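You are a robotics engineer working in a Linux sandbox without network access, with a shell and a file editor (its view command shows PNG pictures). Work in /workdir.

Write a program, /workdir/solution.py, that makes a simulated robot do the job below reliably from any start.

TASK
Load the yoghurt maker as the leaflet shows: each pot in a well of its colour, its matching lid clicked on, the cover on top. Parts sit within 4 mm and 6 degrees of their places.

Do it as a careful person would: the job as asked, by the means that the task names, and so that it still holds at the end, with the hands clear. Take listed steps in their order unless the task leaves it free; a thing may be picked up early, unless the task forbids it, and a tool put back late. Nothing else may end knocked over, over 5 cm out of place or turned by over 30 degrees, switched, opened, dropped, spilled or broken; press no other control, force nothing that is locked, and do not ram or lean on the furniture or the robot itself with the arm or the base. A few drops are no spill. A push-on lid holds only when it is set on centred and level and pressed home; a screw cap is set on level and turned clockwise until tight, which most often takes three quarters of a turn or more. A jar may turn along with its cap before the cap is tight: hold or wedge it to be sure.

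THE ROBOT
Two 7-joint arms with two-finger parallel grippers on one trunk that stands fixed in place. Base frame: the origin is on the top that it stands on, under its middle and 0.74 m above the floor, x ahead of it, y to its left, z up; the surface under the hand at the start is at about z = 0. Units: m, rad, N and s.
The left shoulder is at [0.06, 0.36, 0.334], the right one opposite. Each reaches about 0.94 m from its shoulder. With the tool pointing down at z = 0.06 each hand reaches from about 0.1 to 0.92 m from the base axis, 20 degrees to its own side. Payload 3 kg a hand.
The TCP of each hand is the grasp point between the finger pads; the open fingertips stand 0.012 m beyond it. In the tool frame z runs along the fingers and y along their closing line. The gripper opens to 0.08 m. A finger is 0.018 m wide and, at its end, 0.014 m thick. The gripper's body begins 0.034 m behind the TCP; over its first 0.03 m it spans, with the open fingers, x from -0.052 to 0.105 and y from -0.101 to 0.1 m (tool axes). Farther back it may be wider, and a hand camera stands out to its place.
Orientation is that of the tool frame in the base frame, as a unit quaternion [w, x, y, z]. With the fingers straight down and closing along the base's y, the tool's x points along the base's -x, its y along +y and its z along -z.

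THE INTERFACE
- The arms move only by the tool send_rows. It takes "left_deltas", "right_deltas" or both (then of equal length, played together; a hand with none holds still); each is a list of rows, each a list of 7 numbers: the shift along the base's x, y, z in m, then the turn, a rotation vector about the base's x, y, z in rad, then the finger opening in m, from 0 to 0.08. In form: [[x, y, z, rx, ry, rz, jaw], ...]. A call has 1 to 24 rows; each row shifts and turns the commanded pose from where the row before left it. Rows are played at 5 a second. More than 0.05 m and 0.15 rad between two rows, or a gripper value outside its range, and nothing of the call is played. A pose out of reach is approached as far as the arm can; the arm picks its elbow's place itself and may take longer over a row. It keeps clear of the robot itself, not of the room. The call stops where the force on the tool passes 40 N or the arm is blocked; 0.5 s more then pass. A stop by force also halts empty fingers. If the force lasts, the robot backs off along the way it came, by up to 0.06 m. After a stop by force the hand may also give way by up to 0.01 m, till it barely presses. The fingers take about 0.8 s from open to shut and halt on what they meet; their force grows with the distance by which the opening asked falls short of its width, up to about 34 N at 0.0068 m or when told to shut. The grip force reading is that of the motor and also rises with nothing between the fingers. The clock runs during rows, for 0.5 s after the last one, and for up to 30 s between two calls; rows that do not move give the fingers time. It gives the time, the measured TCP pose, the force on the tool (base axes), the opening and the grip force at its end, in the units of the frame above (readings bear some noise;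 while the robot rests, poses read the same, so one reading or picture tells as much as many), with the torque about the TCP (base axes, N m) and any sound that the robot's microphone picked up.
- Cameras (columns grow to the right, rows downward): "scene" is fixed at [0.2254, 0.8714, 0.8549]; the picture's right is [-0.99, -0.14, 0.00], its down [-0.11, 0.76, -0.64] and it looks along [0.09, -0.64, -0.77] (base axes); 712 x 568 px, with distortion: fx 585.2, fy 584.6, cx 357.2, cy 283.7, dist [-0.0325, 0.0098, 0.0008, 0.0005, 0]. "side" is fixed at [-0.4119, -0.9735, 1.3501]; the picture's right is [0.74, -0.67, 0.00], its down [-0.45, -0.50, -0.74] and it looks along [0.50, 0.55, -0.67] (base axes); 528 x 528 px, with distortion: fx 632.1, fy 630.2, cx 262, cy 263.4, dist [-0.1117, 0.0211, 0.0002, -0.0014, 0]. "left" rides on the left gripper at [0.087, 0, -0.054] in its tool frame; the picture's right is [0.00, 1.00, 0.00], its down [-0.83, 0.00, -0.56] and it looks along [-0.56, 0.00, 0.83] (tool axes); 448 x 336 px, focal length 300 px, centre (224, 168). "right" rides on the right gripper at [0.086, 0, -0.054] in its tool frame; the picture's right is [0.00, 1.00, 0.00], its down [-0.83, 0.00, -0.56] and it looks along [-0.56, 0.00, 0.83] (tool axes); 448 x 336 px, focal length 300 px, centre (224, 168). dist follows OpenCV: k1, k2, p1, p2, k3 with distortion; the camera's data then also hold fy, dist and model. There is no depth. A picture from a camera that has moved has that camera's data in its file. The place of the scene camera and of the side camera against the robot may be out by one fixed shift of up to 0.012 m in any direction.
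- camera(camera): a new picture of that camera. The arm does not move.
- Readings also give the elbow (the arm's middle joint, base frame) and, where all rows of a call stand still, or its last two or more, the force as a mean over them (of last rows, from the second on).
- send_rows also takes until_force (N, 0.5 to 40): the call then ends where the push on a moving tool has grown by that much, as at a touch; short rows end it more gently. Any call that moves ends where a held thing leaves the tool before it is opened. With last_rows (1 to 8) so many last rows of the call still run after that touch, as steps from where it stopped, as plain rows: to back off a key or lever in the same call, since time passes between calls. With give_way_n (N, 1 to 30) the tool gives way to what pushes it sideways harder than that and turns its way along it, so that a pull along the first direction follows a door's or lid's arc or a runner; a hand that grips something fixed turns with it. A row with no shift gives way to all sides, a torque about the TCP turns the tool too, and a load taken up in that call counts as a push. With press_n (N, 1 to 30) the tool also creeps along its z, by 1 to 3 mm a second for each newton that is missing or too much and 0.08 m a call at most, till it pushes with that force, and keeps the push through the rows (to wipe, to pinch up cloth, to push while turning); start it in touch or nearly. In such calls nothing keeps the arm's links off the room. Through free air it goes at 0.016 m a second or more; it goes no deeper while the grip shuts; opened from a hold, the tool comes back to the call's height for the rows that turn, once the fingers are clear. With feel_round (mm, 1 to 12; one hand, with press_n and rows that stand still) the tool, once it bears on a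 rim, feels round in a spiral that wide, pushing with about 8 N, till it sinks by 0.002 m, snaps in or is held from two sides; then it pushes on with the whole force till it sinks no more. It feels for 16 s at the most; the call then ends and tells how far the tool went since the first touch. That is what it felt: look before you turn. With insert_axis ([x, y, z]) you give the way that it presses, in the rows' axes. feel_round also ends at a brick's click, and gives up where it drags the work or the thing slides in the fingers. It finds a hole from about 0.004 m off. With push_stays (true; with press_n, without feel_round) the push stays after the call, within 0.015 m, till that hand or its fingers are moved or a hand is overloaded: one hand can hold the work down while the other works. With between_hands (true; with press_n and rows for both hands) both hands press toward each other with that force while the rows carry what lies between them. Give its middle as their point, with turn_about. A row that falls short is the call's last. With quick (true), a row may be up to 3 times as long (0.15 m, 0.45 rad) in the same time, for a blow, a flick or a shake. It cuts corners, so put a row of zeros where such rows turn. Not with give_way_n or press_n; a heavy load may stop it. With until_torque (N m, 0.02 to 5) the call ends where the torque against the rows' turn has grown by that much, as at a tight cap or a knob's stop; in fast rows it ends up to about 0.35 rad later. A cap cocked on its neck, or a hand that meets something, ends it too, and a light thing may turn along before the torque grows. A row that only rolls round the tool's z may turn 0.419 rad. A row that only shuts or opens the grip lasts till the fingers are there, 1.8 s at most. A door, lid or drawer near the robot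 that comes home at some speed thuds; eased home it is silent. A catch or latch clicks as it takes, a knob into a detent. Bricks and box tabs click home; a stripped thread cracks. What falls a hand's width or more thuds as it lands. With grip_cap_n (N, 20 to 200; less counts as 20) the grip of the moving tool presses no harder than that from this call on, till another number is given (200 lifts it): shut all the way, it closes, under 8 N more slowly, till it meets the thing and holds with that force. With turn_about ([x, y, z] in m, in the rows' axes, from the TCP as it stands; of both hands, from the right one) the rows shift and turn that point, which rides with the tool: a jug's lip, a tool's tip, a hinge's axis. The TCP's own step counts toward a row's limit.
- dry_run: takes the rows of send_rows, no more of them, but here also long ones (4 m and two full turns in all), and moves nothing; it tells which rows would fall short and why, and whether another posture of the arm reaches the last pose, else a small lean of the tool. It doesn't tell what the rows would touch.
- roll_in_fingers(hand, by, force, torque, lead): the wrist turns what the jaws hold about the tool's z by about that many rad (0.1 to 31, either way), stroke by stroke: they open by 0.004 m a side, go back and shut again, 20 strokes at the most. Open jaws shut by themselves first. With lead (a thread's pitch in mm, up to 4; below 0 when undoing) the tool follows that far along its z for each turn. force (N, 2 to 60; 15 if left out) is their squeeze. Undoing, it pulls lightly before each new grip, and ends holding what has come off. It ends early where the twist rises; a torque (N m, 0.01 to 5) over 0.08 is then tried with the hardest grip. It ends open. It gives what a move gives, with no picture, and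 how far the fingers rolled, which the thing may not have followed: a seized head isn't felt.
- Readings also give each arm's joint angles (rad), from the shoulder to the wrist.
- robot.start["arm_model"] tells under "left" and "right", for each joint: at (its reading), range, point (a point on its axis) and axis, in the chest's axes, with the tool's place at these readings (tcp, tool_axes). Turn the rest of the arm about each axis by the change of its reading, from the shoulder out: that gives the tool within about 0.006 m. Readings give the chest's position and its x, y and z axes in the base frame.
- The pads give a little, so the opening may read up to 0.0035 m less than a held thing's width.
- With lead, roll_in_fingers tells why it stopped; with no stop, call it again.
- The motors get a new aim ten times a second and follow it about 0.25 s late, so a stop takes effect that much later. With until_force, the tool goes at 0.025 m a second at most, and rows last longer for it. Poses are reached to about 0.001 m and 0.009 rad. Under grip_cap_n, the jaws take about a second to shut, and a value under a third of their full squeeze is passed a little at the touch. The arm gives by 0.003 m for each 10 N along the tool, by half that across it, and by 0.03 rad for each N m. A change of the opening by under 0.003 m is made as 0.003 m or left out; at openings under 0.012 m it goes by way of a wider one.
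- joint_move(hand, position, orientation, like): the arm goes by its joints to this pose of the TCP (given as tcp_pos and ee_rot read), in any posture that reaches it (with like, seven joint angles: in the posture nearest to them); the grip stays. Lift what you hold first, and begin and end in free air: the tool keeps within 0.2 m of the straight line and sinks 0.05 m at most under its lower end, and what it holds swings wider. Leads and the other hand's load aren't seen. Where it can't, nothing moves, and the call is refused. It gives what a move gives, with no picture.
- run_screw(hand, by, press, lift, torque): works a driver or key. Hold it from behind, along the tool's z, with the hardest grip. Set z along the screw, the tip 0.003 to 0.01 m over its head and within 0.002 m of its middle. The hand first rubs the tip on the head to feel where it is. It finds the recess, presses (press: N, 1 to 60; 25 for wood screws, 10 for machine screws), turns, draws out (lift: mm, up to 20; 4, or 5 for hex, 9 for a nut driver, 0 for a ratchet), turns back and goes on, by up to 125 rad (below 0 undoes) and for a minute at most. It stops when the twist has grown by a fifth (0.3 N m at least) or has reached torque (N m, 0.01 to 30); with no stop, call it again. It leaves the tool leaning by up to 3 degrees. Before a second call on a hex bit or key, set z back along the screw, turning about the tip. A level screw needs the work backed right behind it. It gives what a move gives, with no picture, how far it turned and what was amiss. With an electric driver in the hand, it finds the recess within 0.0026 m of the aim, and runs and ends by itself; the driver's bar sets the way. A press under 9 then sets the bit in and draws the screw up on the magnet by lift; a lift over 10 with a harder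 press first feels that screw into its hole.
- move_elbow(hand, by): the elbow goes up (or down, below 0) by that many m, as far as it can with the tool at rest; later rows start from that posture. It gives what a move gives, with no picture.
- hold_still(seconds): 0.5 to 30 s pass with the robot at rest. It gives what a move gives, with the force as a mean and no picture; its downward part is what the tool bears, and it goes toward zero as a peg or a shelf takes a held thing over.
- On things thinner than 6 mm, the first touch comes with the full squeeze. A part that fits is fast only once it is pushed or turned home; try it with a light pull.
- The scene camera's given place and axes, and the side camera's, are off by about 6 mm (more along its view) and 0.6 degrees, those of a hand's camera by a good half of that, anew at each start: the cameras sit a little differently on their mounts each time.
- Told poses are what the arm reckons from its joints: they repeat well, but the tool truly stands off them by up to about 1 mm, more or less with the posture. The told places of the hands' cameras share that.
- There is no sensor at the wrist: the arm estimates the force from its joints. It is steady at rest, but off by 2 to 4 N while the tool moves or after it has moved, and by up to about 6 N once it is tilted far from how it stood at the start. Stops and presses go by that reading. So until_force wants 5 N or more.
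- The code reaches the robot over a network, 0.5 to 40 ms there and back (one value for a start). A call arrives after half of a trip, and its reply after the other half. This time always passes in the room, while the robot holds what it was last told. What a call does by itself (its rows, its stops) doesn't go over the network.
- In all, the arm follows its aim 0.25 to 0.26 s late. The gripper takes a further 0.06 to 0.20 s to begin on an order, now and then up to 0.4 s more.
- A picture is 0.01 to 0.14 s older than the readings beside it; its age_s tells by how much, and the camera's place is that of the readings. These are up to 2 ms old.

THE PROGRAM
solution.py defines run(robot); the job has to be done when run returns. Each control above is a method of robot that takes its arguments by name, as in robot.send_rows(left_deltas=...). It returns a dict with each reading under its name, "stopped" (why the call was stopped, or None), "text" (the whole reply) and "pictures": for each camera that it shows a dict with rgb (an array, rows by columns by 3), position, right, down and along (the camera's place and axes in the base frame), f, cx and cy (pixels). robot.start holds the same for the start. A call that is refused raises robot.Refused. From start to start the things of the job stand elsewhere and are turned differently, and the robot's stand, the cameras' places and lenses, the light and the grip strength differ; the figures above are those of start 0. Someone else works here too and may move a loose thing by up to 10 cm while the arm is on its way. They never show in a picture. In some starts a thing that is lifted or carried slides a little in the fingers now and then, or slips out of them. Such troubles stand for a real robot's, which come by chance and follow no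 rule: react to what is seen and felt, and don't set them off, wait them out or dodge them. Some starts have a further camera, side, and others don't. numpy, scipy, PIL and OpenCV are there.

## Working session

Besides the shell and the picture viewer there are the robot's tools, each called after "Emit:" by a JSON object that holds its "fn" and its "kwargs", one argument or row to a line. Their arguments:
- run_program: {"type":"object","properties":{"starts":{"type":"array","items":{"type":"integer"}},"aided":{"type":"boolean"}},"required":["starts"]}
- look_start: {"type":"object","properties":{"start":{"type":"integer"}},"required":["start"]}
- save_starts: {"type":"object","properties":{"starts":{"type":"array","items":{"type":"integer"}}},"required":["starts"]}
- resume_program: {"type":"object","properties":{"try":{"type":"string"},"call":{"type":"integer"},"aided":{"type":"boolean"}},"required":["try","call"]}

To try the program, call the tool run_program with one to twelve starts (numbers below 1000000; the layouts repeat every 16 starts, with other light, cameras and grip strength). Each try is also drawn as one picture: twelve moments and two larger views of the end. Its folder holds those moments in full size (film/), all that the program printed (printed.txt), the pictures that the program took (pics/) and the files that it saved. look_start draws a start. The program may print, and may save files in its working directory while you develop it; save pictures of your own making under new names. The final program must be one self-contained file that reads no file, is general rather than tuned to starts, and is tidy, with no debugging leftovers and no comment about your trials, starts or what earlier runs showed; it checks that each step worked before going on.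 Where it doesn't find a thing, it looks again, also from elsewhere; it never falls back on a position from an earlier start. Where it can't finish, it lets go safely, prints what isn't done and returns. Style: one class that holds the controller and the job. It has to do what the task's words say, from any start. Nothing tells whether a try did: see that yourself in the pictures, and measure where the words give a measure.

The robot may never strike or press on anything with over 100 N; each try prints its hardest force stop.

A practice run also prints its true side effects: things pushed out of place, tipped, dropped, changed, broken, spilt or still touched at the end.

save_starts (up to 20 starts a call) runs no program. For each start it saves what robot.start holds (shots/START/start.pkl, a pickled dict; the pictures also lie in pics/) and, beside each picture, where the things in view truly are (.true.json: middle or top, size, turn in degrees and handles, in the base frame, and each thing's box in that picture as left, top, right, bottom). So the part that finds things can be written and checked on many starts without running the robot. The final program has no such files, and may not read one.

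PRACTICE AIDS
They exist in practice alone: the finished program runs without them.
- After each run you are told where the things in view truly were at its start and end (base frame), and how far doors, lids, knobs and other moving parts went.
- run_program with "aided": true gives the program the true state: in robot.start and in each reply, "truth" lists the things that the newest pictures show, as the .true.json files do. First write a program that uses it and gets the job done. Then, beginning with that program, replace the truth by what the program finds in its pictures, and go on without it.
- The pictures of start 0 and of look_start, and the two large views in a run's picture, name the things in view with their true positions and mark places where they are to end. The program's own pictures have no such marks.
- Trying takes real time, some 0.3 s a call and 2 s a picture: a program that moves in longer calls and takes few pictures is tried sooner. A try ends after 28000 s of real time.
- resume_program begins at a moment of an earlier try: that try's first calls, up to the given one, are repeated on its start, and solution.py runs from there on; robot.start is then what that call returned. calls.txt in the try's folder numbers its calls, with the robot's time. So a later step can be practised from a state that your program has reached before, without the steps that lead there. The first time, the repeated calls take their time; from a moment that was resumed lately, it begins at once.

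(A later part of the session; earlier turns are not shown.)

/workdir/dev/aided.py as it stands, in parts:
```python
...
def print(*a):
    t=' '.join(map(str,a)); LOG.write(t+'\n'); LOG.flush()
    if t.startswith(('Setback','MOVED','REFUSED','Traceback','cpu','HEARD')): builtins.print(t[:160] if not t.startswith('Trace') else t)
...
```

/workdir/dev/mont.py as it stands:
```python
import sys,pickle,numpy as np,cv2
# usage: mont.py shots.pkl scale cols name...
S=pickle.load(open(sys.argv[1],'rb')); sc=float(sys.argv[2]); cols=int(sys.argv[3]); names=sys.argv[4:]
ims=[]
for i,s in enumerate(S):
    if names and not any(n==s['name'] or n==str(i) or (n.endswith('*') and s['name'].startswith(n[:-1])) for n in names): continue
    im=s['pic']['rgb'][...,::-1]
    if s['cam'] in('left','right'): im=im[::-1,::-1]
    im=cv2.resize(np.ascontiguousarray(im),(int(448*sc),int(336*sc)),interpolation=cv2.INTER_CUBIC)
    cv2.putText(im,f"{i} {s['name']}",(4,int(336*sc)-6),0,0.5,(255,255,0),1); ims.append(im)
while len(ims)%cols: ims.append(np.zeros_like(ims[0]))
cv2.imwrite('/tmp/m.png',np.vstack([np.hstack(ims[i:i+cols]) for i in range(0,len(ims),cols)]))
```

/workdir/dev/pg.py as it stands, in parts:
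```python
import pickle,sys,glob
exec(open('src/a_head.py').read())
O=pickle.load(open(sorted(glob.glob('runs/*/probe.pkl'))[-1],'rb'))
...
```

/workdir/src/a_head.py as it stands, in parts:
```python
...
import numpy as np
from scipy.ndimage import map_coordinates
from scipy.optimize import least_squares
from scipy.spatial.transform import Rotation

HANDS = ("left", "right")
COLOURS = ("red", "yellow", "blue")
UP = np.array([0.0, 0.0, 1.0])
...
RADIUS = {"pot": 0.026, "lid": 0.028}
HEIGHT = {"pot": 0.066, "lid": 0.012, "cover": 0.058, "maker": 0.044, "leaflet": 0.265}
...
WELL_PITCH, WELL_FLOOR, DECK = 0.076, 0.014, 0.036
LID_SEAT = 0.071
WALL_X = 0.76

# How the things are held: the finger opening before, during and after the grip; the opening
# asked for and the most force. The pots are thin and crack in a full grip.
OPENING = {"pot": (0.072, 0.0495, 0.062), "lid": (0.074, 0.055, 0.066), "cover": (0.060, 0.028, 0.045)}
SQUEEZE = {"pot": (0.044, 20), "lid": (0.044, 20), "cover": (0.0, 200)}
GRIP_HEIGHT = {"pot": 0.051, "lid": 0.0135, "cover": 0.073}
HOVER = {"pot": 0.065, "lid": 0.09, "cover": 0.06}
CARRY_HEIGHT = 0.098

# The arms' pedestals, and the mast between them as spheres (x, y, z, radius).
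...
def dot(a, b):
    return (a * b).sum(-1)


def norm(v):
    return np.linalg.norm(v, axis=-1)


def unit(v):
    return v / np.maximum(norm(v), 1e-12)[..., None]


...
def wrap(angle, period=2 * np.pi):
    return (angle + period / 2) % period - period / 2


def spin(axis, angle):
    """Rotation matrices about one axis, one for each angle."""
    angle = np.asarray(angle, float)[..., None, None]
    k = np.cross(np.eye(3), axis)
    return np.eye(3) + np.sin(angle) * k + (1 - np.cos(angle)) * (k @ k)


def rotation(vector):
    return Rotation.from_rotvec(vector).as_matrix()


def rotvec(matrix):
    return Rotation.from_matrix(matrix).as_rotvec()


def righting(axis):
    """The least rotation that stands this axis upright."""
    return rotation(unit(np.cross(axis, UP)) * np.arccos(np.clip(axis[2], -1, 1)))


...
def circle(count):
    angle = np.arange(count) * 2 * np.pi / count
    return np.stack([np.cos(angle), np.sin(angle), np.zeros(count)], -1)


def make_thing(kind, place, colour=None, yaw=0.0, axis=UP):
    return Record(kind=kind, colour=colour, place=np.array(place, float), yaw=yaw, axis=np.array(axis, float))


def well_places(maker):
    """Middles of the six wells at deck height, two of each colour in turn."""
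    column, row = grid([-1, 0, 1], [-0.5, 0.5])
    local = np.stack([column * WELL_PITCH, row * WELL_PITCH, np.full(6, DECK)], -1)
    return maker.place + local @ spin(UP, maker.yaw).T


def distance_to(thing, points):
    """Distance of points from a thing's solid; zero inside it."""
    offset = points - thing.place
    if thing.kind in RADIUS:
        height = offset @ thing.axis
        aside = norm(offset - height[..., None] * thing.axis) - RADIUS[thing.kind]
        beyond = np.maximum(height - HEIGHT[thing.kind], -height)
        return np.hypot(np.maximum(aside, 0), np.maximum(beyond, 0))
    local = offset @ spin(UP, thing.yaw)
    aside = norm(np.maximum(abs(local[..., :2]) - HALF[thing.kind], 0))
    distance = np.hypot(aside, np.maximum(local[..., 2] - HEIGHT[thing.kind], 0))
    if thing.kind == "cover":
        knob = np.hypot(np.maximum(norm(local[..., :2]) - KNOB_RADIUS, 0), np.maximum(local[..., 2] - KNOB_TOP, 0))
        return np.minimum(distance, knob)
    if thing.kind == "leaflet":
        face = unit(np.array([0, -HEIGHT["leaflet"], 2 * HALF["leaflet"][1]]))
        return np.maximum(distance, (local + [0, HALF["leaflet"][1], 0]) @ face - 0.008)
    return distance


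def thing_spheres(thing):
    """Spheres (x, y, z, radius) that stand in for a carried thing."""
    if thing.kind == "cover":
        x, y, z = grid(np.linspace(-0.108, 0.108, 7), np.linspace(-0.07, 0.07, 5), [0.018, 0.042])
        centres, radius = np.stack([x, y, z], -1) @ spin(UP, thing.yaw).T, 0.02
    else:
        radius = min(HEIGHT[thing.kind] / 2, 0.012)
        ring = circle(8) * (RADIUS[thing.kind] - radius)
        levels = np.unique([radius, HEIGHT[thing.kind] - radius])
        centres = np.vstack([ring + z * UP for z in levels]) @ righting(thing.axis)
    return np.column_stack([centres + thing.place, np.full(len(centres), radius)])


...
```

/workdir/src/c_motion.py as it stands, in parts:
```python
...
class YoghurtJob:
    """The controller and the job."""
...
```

View /tmp/m.png

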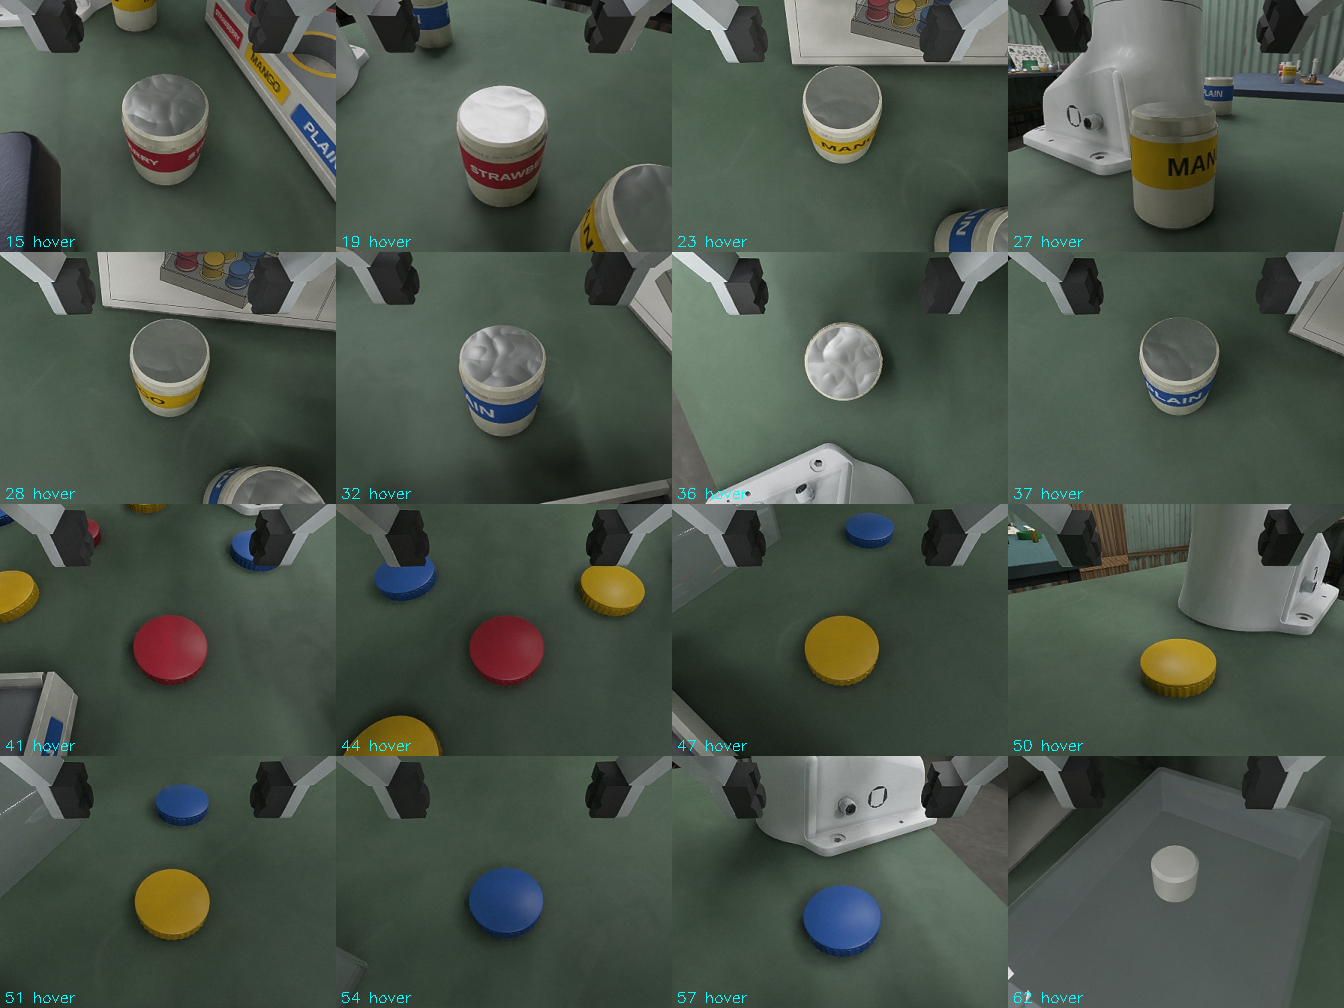

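```bash
cd /workdir; python3 dev/mont.py runs/011_start12/shots.pkl 0.75 4 16 51 27 28 29 30 62 63 64 80 81 89 90 94 97 98
```

```text
(no output)
```

View /tmp/m.png

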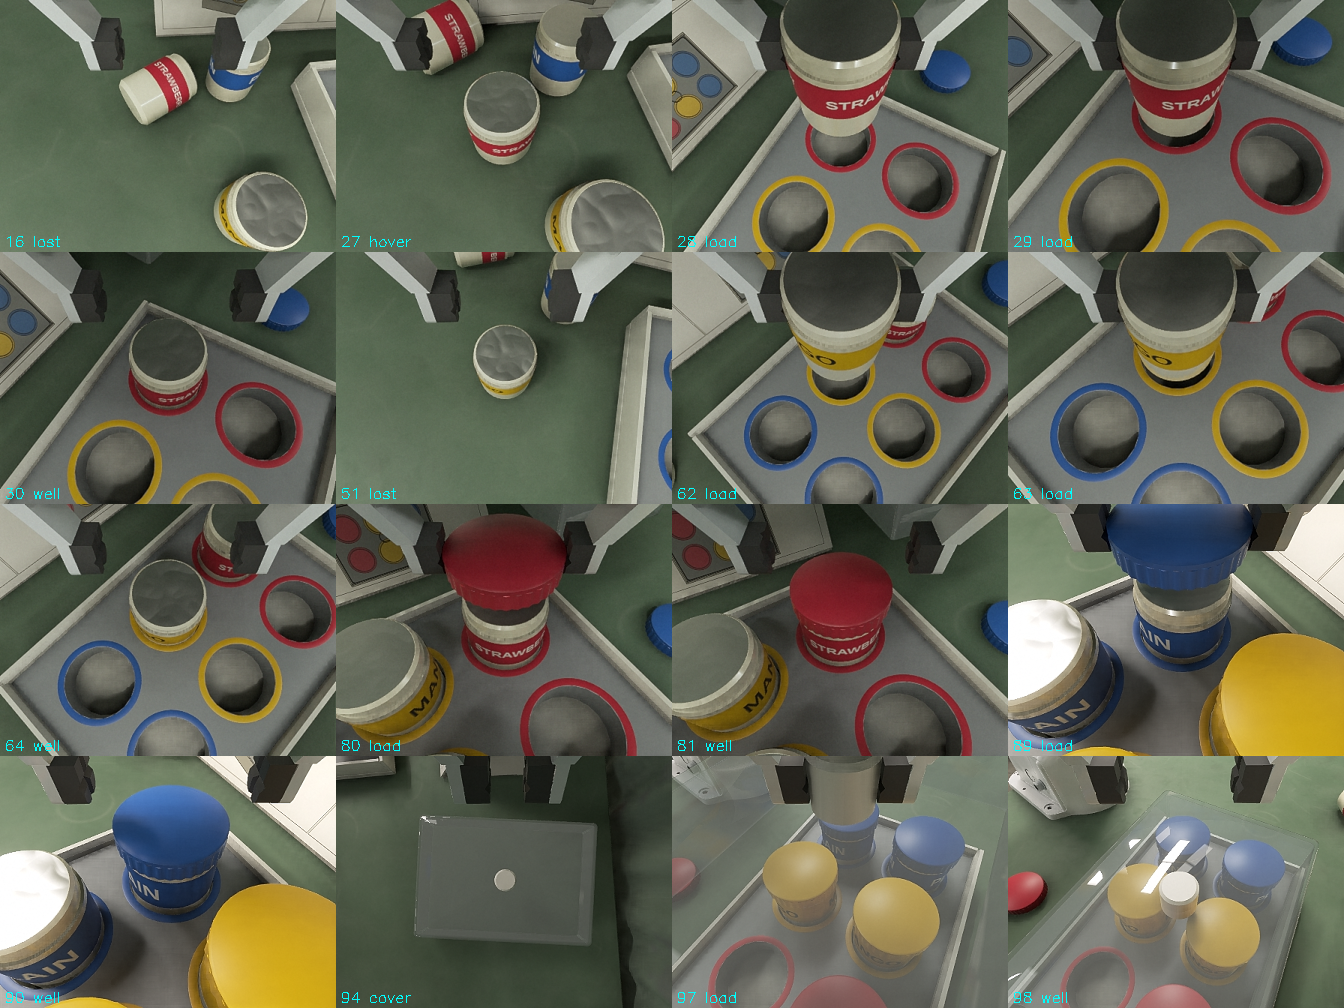

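```bash
cd /workdir; python3 - <<'E'
import pickle,cv2,numpy as np
A=pickle.load(open('runs/011_start2/shots.pkl','rb')); B=pickle.load(open('runs/011_start12/shots.pkl','rb'))
def crop(s,x,y,w=224,h=168):
    im=np.ascontiguousarray(s['pic']['rgb'][::-1,::-1,::-1]); return cv2.resize(im[y:y+h,x:x+w],None,fx=2.4,fy=2.4,interpolation=cv2.INTER_CUBIC)
ims=[crop(A[27],112,130,180,190),crop(A[19],130,100,180,190),crop(B[28],135,0,180,190),crop(A[50],135,130,180,190),crop(B[80],135,0,180,190),crop(B[81],135,50,180,190)]
cv2.imwrite('/tmp/m.png',np.vstack([np.hstack(ims[:3]),np.hstack(ims[3:])]))
E
```

```text
(no output)
```

View /tmp/m.png

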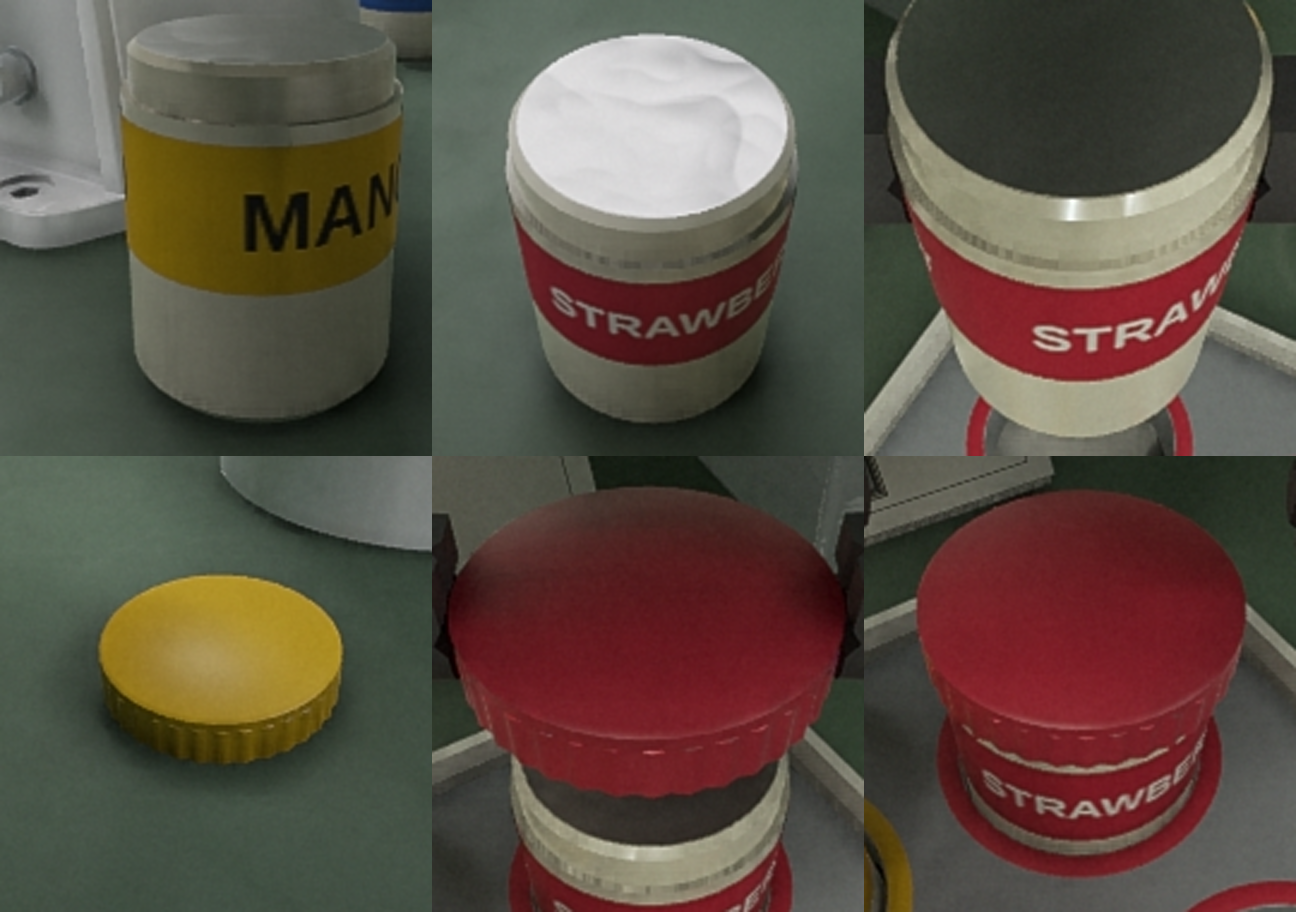

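```bash
cd /workdir; cp -r src src_v1; python3 - <<'E'
import re
s=open('src/a_head.py').read()
s=s.replace('''def make_thing(kind, place, colour=None, yaw=0.0, axis=UP):
    return Record(kind=kind, colour=colour, place=np.array(place, float), yaw=yaw, axis=np.array(axis, float))
''','''def make_thing(kind, place, colour=None, frame=np.eye(3)):
    """A thing with its pose; the frame's columns are its length, its width and its upward axis."""
    return Record(kind=kind, colour=colour, place=np.array(place, float), frame=np.array(frame))


def placed(thing, points):
    return thing.place + np.asarray(points) @ thing.frame.T


def middle_of(thing):
    return placed(thing, HEIGHT[thing.kind] / 2 * UP)


def heading(thing):
    return np.arctan2(thing.frame[1, 0], thing.frame[0, 0])
''')
s=s.replace('''    local = np.stack([column * WELL_PITCH, row * WELL_PITCH, np.full(6, DECK)], -1)
    return maker.place + local @ spin(UP, maker.yaw).T
''','''    return placed(maker, np.stack([column * WELL_PITCH, row * WELL_PITCH, np.full(6, DECK)], -1))
''')
s=s.replace('''    offset = points - thing.place
    if thing.kind in RADIUS:
        height = offset @ thing.axis
        aside = norm(offset - height[..., None] * thing.axis) - RADIUS[thing.kind]
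        beyond = np.maximum(height - HEIGHT[thing.kind], -height)
        return np.hypot(np.maximum(aside, 0), np.maximum(beyond, 0))
    local = offset @ spin(UP, thing.yaw)
''','''    local = (points - thing.place) @ thing.frame
    if thing.kind in RADIUS:
        beyond = np.maximum(local[..., 2] - HEIGHT[thing.kind], -local[..., 2])
        return np.hypot(np.maximum(norm(local[..., :2]) - RADIUS[thing.kind], 0), np.maximum(beyond, 0))
''')
s=s.replace("centres, radius = np.stack([x, y, z], -1) @ spin(UP, thing.yaw).T, 0.02","centres, radius = np.stack([x, y, z], -1), 0.02")
s=s.replace("for z in levels]) @ righting(thing.axis)","for z in levels])")
s=s.replace("np.column_stack([centres + thing.place,","np.column_stack([placed(thing, centres),")
s=s.replace("from scipy.ndimage import map_coordinates\nfrom scipy.optimize import least_squares\n","")
open('src/a_head.py','w').write(s)
E
cat > src/b_vision.py <<'E'


# ---------------------------------------------------------------- pictures

def project(view, points):
    local = (points - view.eye) @ view.axes.T
    return view.centre + view.focal * local[..., :2] / np.maximum(local[..., 2:], 1e-3)


def pick(image, pixels):
    """The nearest pixels' values; what lies outside the picture takes the border's."""
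    column = np.clip(pixels[..., 0] + 0.5, 0, image.shape[1] - 1).astype(np.intp)
    return image[np.clip(pixels[..., 1] + 0.5, 0, image.shape[0] - 1).astype(np.intp), column]


def ramp(value, low, high):
    return np.clip((value - low) / (high - low), 0, 1)


def aim(view):
    """Sets a view's pose from the told one and the camera's calibrated mount."""
    mount, picture = view.camera.mount, view.picture
    told = np.array([picture["right"], picture["down"], picture["along"]])
    view.eye, view.axes = picture["position"] + mount[:3] @ told, rotation(-mount[3:]) @ rotation(rotvec(told))


def make_view(picture, camera, place, tool, opening):
    """A hand camera's picture with its pose and the part of it that the fingers leave free."""
    view = Record(picture=picture, camera=camera, focal=picture["f"],
                  centre=np.array([picture["cx"], picture["cy"]]) - 0.5,
                  rgb=cv2.GaussianBlur(picture["rgb"].astype(np.float32), (0, 0), 0.7))
    aim(view)
    view.free = np.zeros(view.rgb.shape[:2], np.uint8)
    view.free[3:-3, 3:-3] = 1
    for side in (-1, 1):
        for part in FINGER:
            corners = np.array([(x, side * (opening / 2 + y), z) for x in (-0.011, 0.011) for y, z in part])
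            hull = cv2.convexHull(project(view, place + corners @ tool.T).round().astype(np.int32))
            cv2.fillConvexPoly(view.free, hull, 0)
    return view


def hidden(view, points, things, margin=0.002):
    """Which points lie behind one of these things."""
    rays = points[:, None] + unit(view.eye - points)[:, None] * np.arange(0.008, 0.13, 0.006)[:, None]
    behind = np.zeros(len(points), bool)
    for thing in things:
        behind |= distance_to(thing, rays).min(1) < margin
    return behind


# ---------------------------------------------------------------- fitting a thing to edges

def silhouette(view, points, channel):
    """The outline of a convex solid as points on it, tangents and what differs across it."""
    pixels = project(view, points)
    corners = cv2.convexHull(pixels.astype(np.float32), clockwise=True, returnPoints=False)[:, 0]
    corners = np.append(corners, corners[0])
    along = np.append(0, np.cumsum(norm(np.diff(pixels[corners], axis=0))))
    index = np.interp(np.linspace(0, along[-1], 120, endpoint=False), along, np.arange(len(corners)))
    first, tangents = points[corners[index.astype(int)]], np.diff(points[corners], axis=0)[index.astype(int)]
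    return first + (index % 1)[:, None] * tangents, tangents, channel


def ring(view, thing, radius, height, channel, sense=1, on_side=False, offset=0.0):
    """A circle on a thing's top or side, as far as it faces the camera. The channel is higher on its left."""
    outward = circle(96 if on_side else 48)
    points = placed(thing, offset + radius * outward + height * UP)
    normals = (outward if on_side else UP) @ thing.frame.T
    facing = dot(normals, unit(view.eye - points)) > 0.12
    return points[facing], sense * np.cross(UP, outward)[facing] @ thing.frame.T, channel


def solid(thing, profile):
    return placed(thing, np.vstack([radius * circle(48) + height * UP for radius, height in profile]))


def contours(view, thing):
    """The edges that a thing should show in a view."""
    if thing.kind == "maker":
        offsets = (well_places(thing) - thing.place) @ thing.frame
        return [ring(view, thing, radius, 0.0, COLOURS[well // 2], sense, offset=offsets[well])
                for well in range(6) for radius, sense in zip(WELL_RING, (-1, 1))]
    if thing.kind == "pot":
        return [ring(view, thing, BAND_RADIUS, height, thing.colour, sense, on_side=True)
                for height, sense in zip(BAND, (1, -1))] + [
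            silhouette(view, solid(thing, POT_PROFILE), "any"), ring(view, thing, *POT_PROFILE[-1], "any")]
    if thing.kind == "lid":
        return [silhouette(view, solid(thing, LID_PROFILE), thing.colour)]


def find_edges(view, thing, others, reach):
    """Looks across a thing's contours for edges. Returns points, normals, edge pixels and which were found."""
    parts = contours(view, thing)
    points, tangents = np.vstack([part[0] for part in parts]), np.vstack([part[1] for part in parts])
    channels = np.array([CHANNELS[part[2]] for part in parts for _ in part[0]]).reshape(-1, 3)
    view.part = np.array([k for k, part in enumerate(parts) for _ in part[0]])
    pixels = project(view, points)
    seen = (pick(view.free, pixels) > 0) & ~hidden(view, points, others)
    view.part = view.part[seen]
    points, channels, pixels = points[seen], channels[seen], pixels[seen]
    normals = unit(project(view, points + 1e-4 * unit(tangents[seen])) - pixels)[:, ::-1] * [-1, 1]
    if not len(points):
        return points, normals, pixels, np.zeros(0, bool)
    reach = max(reach * view.focal / norm(points - view.eye).mean(), 2.0)
    steps = np.arange(-reach - 0.75, reach + 0.8, 0.25)
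    lines = (pixels[:, None] + steps[:, None] * normals[:, None]).astype(np.float32)
    profiles = cv2.remap(view.rgb, lines, None, cv2.INTER_CUBIC, borderMode=cv2.BORDER_REPLICATE) / view.camera.white
    drops = profiles[:, :-6] - profiles[:, 6:]
    strength = np.where(channels.any(1)[:, None], dot(drops, channels[:, None]), norm(drops) / 2)
    strength /= np.sqrt(np.median(profiles.mean(2), 1) + 10)[:, None]
    peak = (strength[:, 1:-1] >= strength[:, :-2]) & (strength[:, 1:-1] > strength[:, 2:])
    strength, steps = strength[:, 1:-1] * peak, steps[4:-4]
    best = np.argmax(strength * np.exp(-(steps / reach) ** 2), 1)
    found = strength[np.arange(len(best)), best] > EDGE_STRENGTH
    return points, normals, pixels + steps[best, None] * normals, found


def refine(thing, views, slack, others=(), reach=0.006, mount_slack=np.zeros(6)):
    """Fits a thing's pose, and with mount_slack the camera's mount, to the edges in the views.

    The slack tells how far the thing may be off along and about each axis: six numbers, or six columns.
    Returns the share of its contours that the pictures bear out.
    """
    basis = np.zeros((12, 12))
    basis[:6, :6], basis[6:, 6:] = np.diag(slack) if np.ndim(slack) == 1 else slack, np.diag(mount_slack)
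    total, fitting = np.zeros(12), []
    for span in np.geomspace(reach, 0.001, 6):
        edges = [find_edges(view, thing, others, span) for view in views]
        pivot, slopes, misses, scales = middle_of(thing), [], [], []
        for view, (points, normals, pixels, found) in zip(views, edges):
            local = (points - view.eye) @ view.axes.T
            zoom = view.focal / local[:, 2]
            slope = zoom[:, None] * np.column_stack([normals, -dot(normals, local[:, :2]) / local[:, 2]])
            across = slope @ view.axes
            slopes.append(np.hstack([across, np.cross(points - pivot, across), -slope, np.cross(slope, local)]))
            misses.append(np.where(found, dot(normals, pixels - project(view, points)), 1e3))
            scales.append(np.maximum(0.3 * span * zoom, 0.6))
        slopes, misses, scales = np.vstack(slopes) @ basis, np.concatenate(misses), np.concatenate(scales)
        step = np.zeros(12)
        for widen in (3, 2, 1.4, 1, 1, 1):
            weights = 0.1 / (1 + ((misses - slopes @ step) / (widen * scales)) ** 2) ** 2 / scales ** 2
            step = np.linalg.solve(slopes.T * weights @ slopes + np.eye(12), slopes.T * weights @ misses - total)
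        total, change = total + step, basis @ step
        thing.place = pivot + change[:3] + rotation(change[3:6]) @ (thing.place - pivot)
        thing.frame = rotation(change[3:6]) @ thing.frame
        views[0].camera.mount += change[6:]
        for view in views:
            aim(view)
        fitting = abs(misses - slopes @ step) < 2 * scales
    return fitting.sum() / max(len(fitting), 40)
E
python3 - <<'E'
s=open('/workdir/src/a_head.py').read()
s=s.replace('''LID_SEAT = 0.071
''','''LID_SEAT = 0.071
WELL_RING = (0.0272, 0.0319)
BAND, BAND_RADIUS = (0.027, 0.053), 0.026
POT_PROFILE = ((0.023, 0.0), (0.026, 0.003), (0.026, 0.056), (0.0245, 0.064), (0.023, 0.066))
LID_PROFILE = ((0.028, 0.0), (0.028, 0.012))
FINGER = (((-0.001, 0.014), (0.016, 0.014), (0.016, -0.012), (-0.001, -0.012)),
          ((0.004, -0.004), (0.02, 0.003), (0.045, -0.036), (0.01, -0.036)))
CHANNELS = {"red": (1, -0.7, -0.3), "yellow": (0.5, 0.5, -1), "blue": (-0.8, -0.2, 1), "bright": (0.33, 0.33, 0.33),
            "any": (0, 0, 0)}
EDGE_STRENGTH = 0.35
''')
open('/workdir/src/a_head.py','w').write(s)
E
cat > dev/off.py <<'E'
import pickle,json,glob,sys,time
exec(''.join(open('/workdir/src/'+f).read() for f in sorted(__import__('os').listdir('/workdir/src')) if f.endswith('.py')))
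np.set_printoptions(suppress=True,linewidth=170)
NAMES={'strawberry pot':('pot','red'),'mango pot':('pot','yellow'),'plain pot':('pot','blue'),'red lid':('lid','red'),'yellow lid':('lid','yellow'),'blue lid':('lid','blue'),'clear cover':('cover',None),'yoghurt maker':('maker',None),'leaflet':('leaflet',None)}
RUNS=['006_start0','008_start1','008_start3','008_start4','011_start2','011_start7','011_start9','011_start10','011_start12','011_start15']
def true_things(truth):
    out=[]
    for t in truth or []:
        if t['name'] not in NAMES: continue
        k,c=NAMES[t['name']]; th=make_thing(k,[*t['centre'][:2],t['centre'][2]-t['size'][2]/2],c,spin(UP,np.radians(t['yaw']))); th.tilt=t['tilt']; th.raw=t; out.append(th)
    return out
def truth(s):
    T={}
    for f in glob.glob(f'/workdir/shots/{s}/pics/*.true.json'):
        for t in json.load(open(f))['things']: T[(t['name'],tuple(t['centre']))]=t
    return true_things(T.values())
def job(s):
    j=YoghurtJob(Record(start=pickle.load(open(f'/workdir/shots/{s}/start.pkl','rb'))))
    for t in truth(s):
        if t.kind in RADIUS: j.loose.append(t)
        else: setattr(j,t.kind,t)
    return j
def shots(r): return pickle.load(open(f'/workdir/runs/{r}/shots.pkl','rb'))
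def tcp(s):
    c=s['cam']; q=s['st'][c+'_ee_rot']; return np.array(s['st'][c+'_tcp_pos']),Rotation.from_quat([*q[1:],q[0]]).as_matrix()
def V(s,cams): return make_view(s['pic'],cams[s['cam']],*tcp(s),s['st'][s['cam']+'_gripper_width'])
def new_cams(): return {h:Record(mount=np.zeros(6),white=np.ones(3,np.float32)) for h in HANDS}
def copy(t): return make_thing(t.kind,t.place,t.colour,t.frame)
def draw(view,things,others=(),k=2,im=None):
    if im is None:
        im=view.picture['rgb'][...,::-1].copy(); im[view.free==0]=im[view.free==0]//2+np.uint8([60,0,60]); im=cv2.resize(im,None,fx=k,fy=k,interpolation=cv2.INTER_CUBIC)
    for t in things:
        p,n,e,f=find_edges(view,t,[o for o in others if o is not t],.001); u=project(view,p)
        for a,b,c in zip(u,e,f): cv2.circle(im,tuple(((a+.5)*k-.5).round().astype(int)),1 if k>1 else 0,(0,255,0) if c and norm(a-b)<1.2 else (255,0,255),-1)
    return np.ascontiguousarray(im[::-1,::-1])
def mont(ims,cols,f='/tmp/m.png'):
    ims=list(ims)
    while len(ims)%cols: ims.append(np.zeros_like(ims[0]))
    cv2.imwrite(f,np.vstack([np.hstack(ims[i:i+cols]) for i in range(0,len(ims),cols)]))
E
cat > dev/t_cal.py <<'E'
exec(open('/workdir/dev/off.py').read())
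M={}
for r in RUNS:
    S=shots(r); cams=new_cams()
    for h in HANDS:
        ss=[s for s in S if s['cam']==h and s['name']=='calib']; vs=[V(s,cams) for s in ss]
        t=[t for t in true_things(ss[0]['truth']) if t.kind=='maker'][0]; m=copy(t); t0=time.time()
        sh=refine(m,vs,[.01,.01,.0005,0,0,.05],reach=.008,mount_slack=[.004]*3+[.007]*3)
        sh=refine(m,vs,[.01,.01,.0005,0,0,.05],reach=.002,mount_slack=[.004]*3+[.007]*3)
        print(r,h[0],len(vs),'%.2f'%sh,((m.place-t.place)*1e3).round(1),'%.2f'%np.degrees(wrap(heading(m)-heading(t))),(cams[h].mount[:3]*1e3).round(1),np.degrees(cams[h].mount[3:]).round(2),'%.1fs'%(time.time()-t0))
    M[r]={h:cams[h].mount for h in HANDS}
pickle.dump(M,open('/workdir/dev/mounts.pkl','wb'))
S=shots(r)
mont([draw(V(s,cams),[t for t in true_things(s['truth']) if t.kind==k and t.tilt<3],k=1) for s,k in [(next(s for s in S if s['name']==n),k) for n,k in(('calib','maker'),('hover','pot'),('load','pot'),('survey','pot'))]+[(S[-8],'lid'),(S[-7],'lid')]],3)
E
python3 dev/t_cal.py
```

```text
006_start0 l 3 1.00 [ 0.4 -0.3  0.1] -0.20 [-0.1 -2.8  6. ] [-0.31 -0.08 -0.02] 0.1s
006_start0 r 3 1.00 [ 1.  -0.4 -0.3] -0.06 [5.1 1.1 4. ] [0.14 0.03 0.41] 0.1s
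008_start1 l 3 1.00 [-0.3 -0.1  0. ] -0.20 [0.3 1.1 1.4] [ 0.09 -0.28 -0.09] 0.1s
008_start1 r 3 1.00 [-0.7 -0.9 -0.3] -0.19 [-2.1 -3.1 -4.9] [-0.13  0.16  0.15] 0.1s
008_start3 l 3 1.00 [ 0.9  0.8 -0.5] -0.28 [-2.9 -2.2  5.7] [-0.38  0.11 -0.28] 0.1s
008_start3 r 3 1.00 [-0.5  0.4 -0.6] -0.46 [-0.6 -0.   4.3] [ 0.18 -0.11  0.03] 0.1s
008_start4 l 3 1.00 [0.8 0.4 0.1] -0.41 [ 0.7 -1.7  4.4] [-0.14 -0.03  0.2 ] 0.1s
008_start4 r 3 1.00 [-0.2  0.8 -0.3] -0.41 [-0.5 -2.3  5. ] [0.29 0.04 0.38] 0.1s
011_start2 l 3 1.00 [0.  0.2 0.1] -0.07 [ 2.1  0.9 -0.4] [-0.23  0.    0.21] 0.1s
011_start2 r 3 1.00 [0.6 0.7 0.3] -0.24 [-0.6 -0.1  7.2] [-0.02 -0.08 -0.02] 0.1s
011_start7 l 3 1.00 [ 0.1  0.2 -0.3] 0.26 [ 2.3 -0.7  5.4] [ 0.4  -0.16 -0.73] 0.1s
011_start7 r 3 1.00 [-0.4  1.6 -0. ] 0.31 [-0.3  2.8  0.5] [0.13 0.02 0.  ] 0.1s
011_start9 l 3 1.00 [-0.   0.6 -0.2] 0.09 [ 2.   0.7 -0. ] [-0.09 -0.17 -0.3 ] 0.1s
011_start9 r 3 1.00 [-1.1  1.1 -0.4] 0.02 [-2.3  0.1  4.5] [ 0.04 -0.    0.4 ] 0.1s
011_start10 l 3 1.00 [ 0.3 -0.6  0.2] -0.12 [-5.  -1.4  3.1] [ 0.27  0.18 -0.02] 0.1s
011_start10 r 3 1.00 [ 1.3 -0.2  0.1] -0.16 [ 1.8 -4.2  4.6] [0.25 0.18 0.05] 0.1s
011_start12 l 3 1.00 [-0.1  0.3 -0.1] -0.55 [ 0.5  2.7 -7.3] [-0.11 -0.04  0.16] 0.1s
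011_start12 r 3 1.00 [-1.   0.1 -0.4] -0.47 [ 1.3 -2.2  7.6] [0.25 0.24 0.11] 0.1s
011_start15 l 3 1.00 [-0.7 -0.6  0.1] -0.54 [-0.6 -0.2 -2.1] [ 0.16  0.21 -0.16] 0.1s
011_start15 r 3 1.00 [-0.1 -0.8  0.4] -0.28 [-1.1 -1.8 -0.1] [ 0.13 -0.02 -0.05] 0.1s
```

View /tmp/m.png

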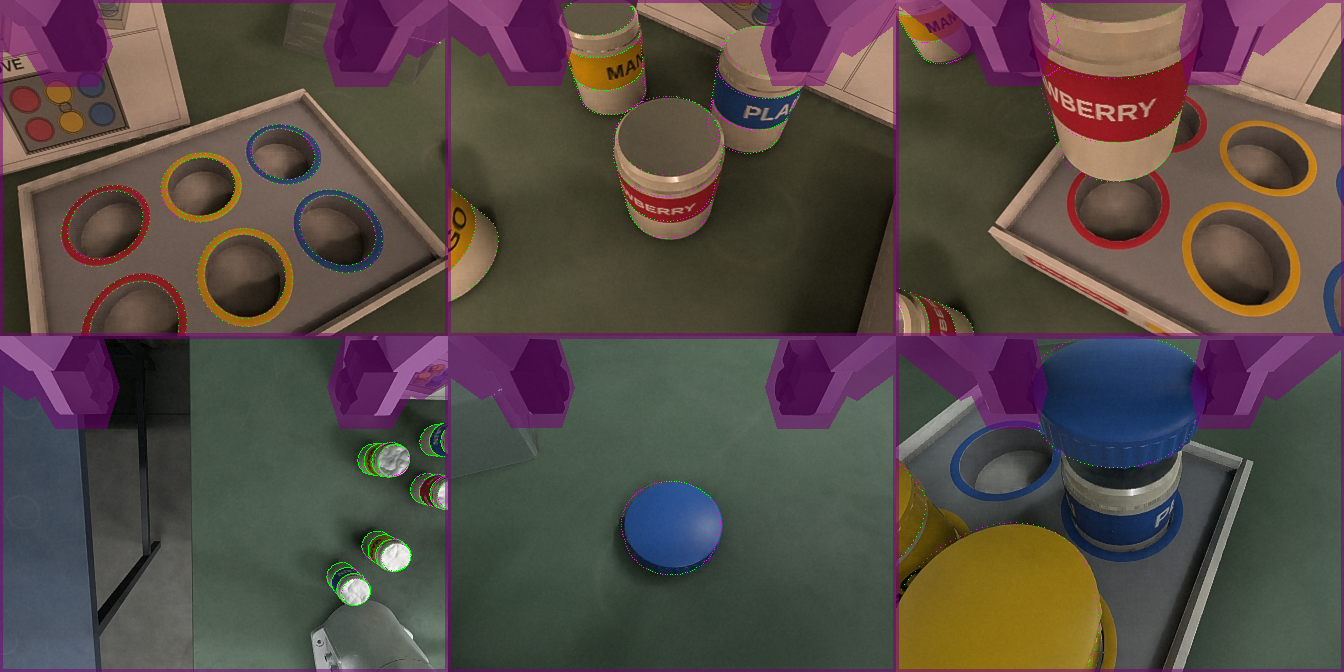

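```bash
cd /workdir; cat > dev/t_geo.py <<'E'
exec(open('/workdir/dev/off.py').read())
from scipy.optimize import least_squares
M=pickle.load(open('dev/mounts.pkl','rb')); out=[]
for r in RUNS:
    S=shots(r); cams=new_cams()
    for h in HANDS:
        cams[h].mount=M[r][h].copy()
        ss=[s for s in S if s['cam']==h and s['name']=='calib']+[s for s in S if s['cam']==h and s['name']=='load' and s['load'].kind=='pot'][:6]+[s for s in S[:8] if s['cam']==h]
        obs=[]
        t=[t for t in true_things(ss[0]['truth']) if t.kind=='maker'][0]
        for s in ss:
            v=V(s,cams); T=true_things(s['truth']); m=copy(t); oth=[o for o in T if o.kind=='pot']
            mm=[o for o in T if o.kind=='maker']
            if not mm or norm(mm[0].place-t.place)>.0011: continue
            if refine(m,[v],[.002,.002,.0005,0,0,.02],oth,reach=.003)<.7: continue
            p,n,e,f=find_edges(v,m,oth,.001); f&=norm(e-project(v,p))<1.3
            if f.sum()<150: continue
            loc=(p-m.place)@m.frame; w=(well_places(m)-m.place)@m.frame; w=w[v.part//2]
            obs.append((v,w[f,:2]/.076,unit((loc-w)[f,:2]),v.part[f]%2,n[f],e[f],s['name']))
        if len(obs)<6: continue
        def res(x):
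            cams[h].mount=x[:6]; R=spin(UP,x[8]); rr=[]
            for k,(v,w,o,part,n,e,_) in enumerate(obs):
                aim(v); L=w*x[9:11]+o*x[11:13][part,None]; P=np.column_stack([L,np.full(len(L),x[13])])@R.T+[x[6],x[7],0]+x[14+3*k:17+3*k]
                rr.append(dot(project(v,P)-e,n)*.3)
            return np.concatenate(rr+[x[14:]/.0004,x[:3]/.005,x[3:6]/.007])
        x0=np.r_[cams[h].mount,t.place[:2],heading(t),.076,.076,*WELL_RING,DECK,np.zeros(3*len(obs))]
        x=least_squares(res,x0,x_scale=.001).x; out.append(x[9:14])
        print(r,h[0],len(obs),((x[:3]-M[r][h][:3])*1e3).round(1),(x[9:14]*1e3).round(2),'pose wobble',(x[14:].reshape(-1,3).std(0)*1e3).round(2))
print(np.mean(out,0)*1e3)
E
python3 dev/t_geo.py
```

```text
006_start0 l 11 [-0.3  0.5  0.1] [75.9  75.94 27.02 31.88 36.31] pose wobble [0.18 0.08 0.05]
006_start0 r 7 [-0.2  0.1  0.2] [75.83 75.84 27.04 31.8  36.24] pose wobble [0.04 0.05 0.04]
008_start1 l 9 [0.2 0.3 0.3] [75.98 76.   27.08 31.92 35.75] pose wobble [0.06 0.05 0.05]
008_start1 r 11 [-0.1 -0.1 -0.1] [75.97 75.97 27.12 31.93 35.91] pose wobble [0.09 0.06 0.06]
008_start3 l 10 [ 0.7  0.1 -0.1] [76.05 76.04 27.02 31.92 35.44] pose wobble [0.1  0.09 0.1 ]
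008_start3 r 9 [-0.3  0.2 -0.3] [75.93 75.89 27.11 31.89 36.09] pose wobble [0.1  0.07 0.06]
008_start4 l 6 [-0.2  0.5  0.3] [75.88 75.93 26.98 31.87 36.05] pose wobble [0.04 0.06 0.05]
008_start4 r 6 [-0.  -0.4 -0. ] [75.97 75.97 27.1  31.9  35.85] pose wobble [0.05 0.09 0.09]
011_start2 l 10 [ 0.2 -0.1 -0.1] [76.   76.   27.08 31.93 36.11] pose wobble [0.08 0.11 0.05]
011_start2 r 9 [-0.1  0.3 -0.2] [76.03 76.03 27.17 31.93 36.44] pose wobble [0.09 0.14 0.05]
011_start7 r 10 [-0.1 -0.3  0.2] [76.01 76.01 27.14 31.95 35.67] pose wobble [0.08 0.11 0.05]
011_start9 l 9 [0.2 0.2 0.2] [75.94 75.97 27.01 31.86 35.8 ] pose wobble [0.1  0.04 0.08]
011_start9 r 8 [0.1 0.  0.1] [76.01 76.01 27.1  31.85 35.72] pose wobble [0.09 0.05 0.04]
011_start10 l 8 [ 0.1  0.2 -0. ] [75.93 75.97 27.05 31.88 36.32] pose wobble [0.08 0.09 0.04]
011_start10 r 9 [-0.1  0.1 -0. ] [76.08 76.07 27.16 31.97 36.  ] pose wobble [0.06 0.12 0.08]
011_start12 l 13 [-0.1  0.1  0.2] [75.96 75.96 27.09 31.9  35.82] pose wobble [0.06 0.13 0.07]
011_start15 l 10 [-0.1  0.3  0.3] [75.99 75.98 27.09 31.93 35.74] pose wobble [0.1  0.13 0.06]
011_start15 r 11 [-0.1  0.3 -0. ] [76.01 76.01 27.15 31.93 36.37] pose wobble [0.05 0.08 0.05]
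[75.97132531 75.97741631 27.08344443 31.90288294 35.97958523]
```

```bash
cd /workdir; cat > dev/t_geo2.py <<'E'
exec(open('/workdir/dev/off.py').read())
from scipy.optimize import least_squares
M=pickle.load(open('dev/mounts.pkl','rb'))
kind=sys.argv[1]
items=[]
for r in RUNS:
    S=shots(r); cams=new_cams()
    for h in HANDS: cams[h].mount=M[r][h].copy()
    for s in S:
        if s['name']!='hover': continue
        T=true_things(s['truth']); v=V(s,cams)
        for t in T:
            if t.kind==kind and t.tilt<1 and t.place[2]<.002 and norm(t.place-v.eye)<.24 and pick(v.free,project(v,middle_of(t)))>0: items.append((v,copy(t),t,[o for o in T if o is not t and o.kind in RADIUS]))
print(len(items))
for it in range(4):
    A=[];b=[];prof=np.array(POT_PROFILE if kind=='pot' else LID_PROFILE); n_=len(prof); E=[];SH=[]
    for v,m,t,oth in items:
        SH.append(refine(m,[v],[.003,.003,0,0,0,0],oth,reach=.003)); E.append(m.place-t.place)
        p,n,e,f=find_edges(v,m,oth,.0015); loc=p-m.place; rad=unit(loc*[1,1,0])
        miss=dot(n,e-project(v,p)); gr=dot(n,project(v,p+1e-4*rad)-project(v,p))/1e-4; gz=dot(n,project(v,p+1e-4*UP)-project(v,p))/1e-4
        J=np.zeros((len(p),2*n_+3))
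        for k in range(len(p)):
            part=v.part[k]
            if kind=='pot' and part<2: J[k,2*n_]=gr[k]; J[k,2*n_+1+part]=gz[k]
            else:
                w=np.array([np.interp(loc[k,2],prof[:,1],np.eye(n_)[i]) for i in range(n_)]); J[k,0:2*n_:2]=w*gr[k]; J[k,1:2*n_:2]=w*gz[k]
        X=np.stack([dot(n,project(v,p+1e-4*a)-project(v,p))/1e-4 for a in np.eye(3)[:2]],1)
        ok=f&(abs(miss)<2.5)
        if ok.sum()<30: continue
        w=1/np.sqrt(1+(miss[ok]/.7)**2); J,X,miss=J[ok]*w[:,None],X[ok]*w[:,None],miss[ok]*w
        P=np.eye(len(X))-X@np.linalg.inv(X.T@X+np.eye(2)*(1/.0007)**2)@X.T
        A.append(P@J); b.append(P@miss)
    A=np.vstack(A); b=np.concatenate(b); d=np.linalg.solve(A.T@A+np.eye(A.shape[1])/.0002**2,A.T@b)
    prof=prof+d[:2*n_].reshape(-1,2)
    if kind=='pot': POT_PROFILE=tuple(map(tuple,prof)); BAND_RADIUS+=d[-3]; BAND=(BAND[0]+d[-2],BAND[1]+d[-1])
    else: LID_PROFILE=tuple(map(tuple,prof))
    print((prof*1e3).round(1).tolist(),round(BAND_RADIUS*1e3,2),np.round(BAND,4),'share',np.percentile(SH,[5,50]).round(2),'err',(np.std(E,0)*1e3).round(2))
E
python3 dev/t_geo2.py pot; sed -i 's/^LID_PROFILE = .*/LID_PROFILE = ((0.028, 0.0), (0.028, 0.008), (0.0275, 0.012))/' src/a_head.py; python3 dev/t_geo2.py lid
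```

```text
84
[[23.1, -0.0], [26.1, 3.2], [26.1, 55.8], [24.5, 64.0], [23.0, 65.9]] 26.25 [0.0274 0.053 ] share [0.88 0.97] err [0.73 0.78 0.  ]
[[23.0, -0.0], [26.2, 3.3], [26.1, 55.7], [24.5, 64.1], [23.0, 65.8]] 26.32 [0.0276 0.053 ] share [0.91 0.97] err [0.75 0.81 0.  ]
[[23.0, 0.0], [26.2, 3.4], [26.1, 55.6], [24.5, 64.2], [22.9, 65.8]] 26.33 [0.0277 0.0531] share [0.93 0.97] err [0.75 0.8  0.  ]
[[23.0, 0.1], [26.2, 3.4], [26.1, 55.5], [24.5, 64.2], [22.9, 65.9]] 26.33 [0.0278 0.0531] share [0.93 0.97] err [0.74 0.79 0.  ]
74
[[27.8, 0.1], [28.1, 8.2], [27.8, 11.5]] 26.0 [0.027 0.053] share [0.93 0.98] err [0.69 0.82 0.  ]
[[27.8, 0.1], [28.2, 8.3], [28.0, 11.2]] 26.0 [0.027 0.053] share [0.95 1.  ] err [0.71 0.84 0.  ]
[[27.7, 0.1], [28.1, 8.4], [28.0, 11.1]] 26.0 [0.027 0.053] share [0.95 1.  ] err [0.71 0.83 0.  ]
[[27.7, 0.0], [28.1, 8.4], [28.1, 11.1]] 26.0 [0.027 0.053] share [0.96 1.  ] err [0.71 0.83 0.  ]
```

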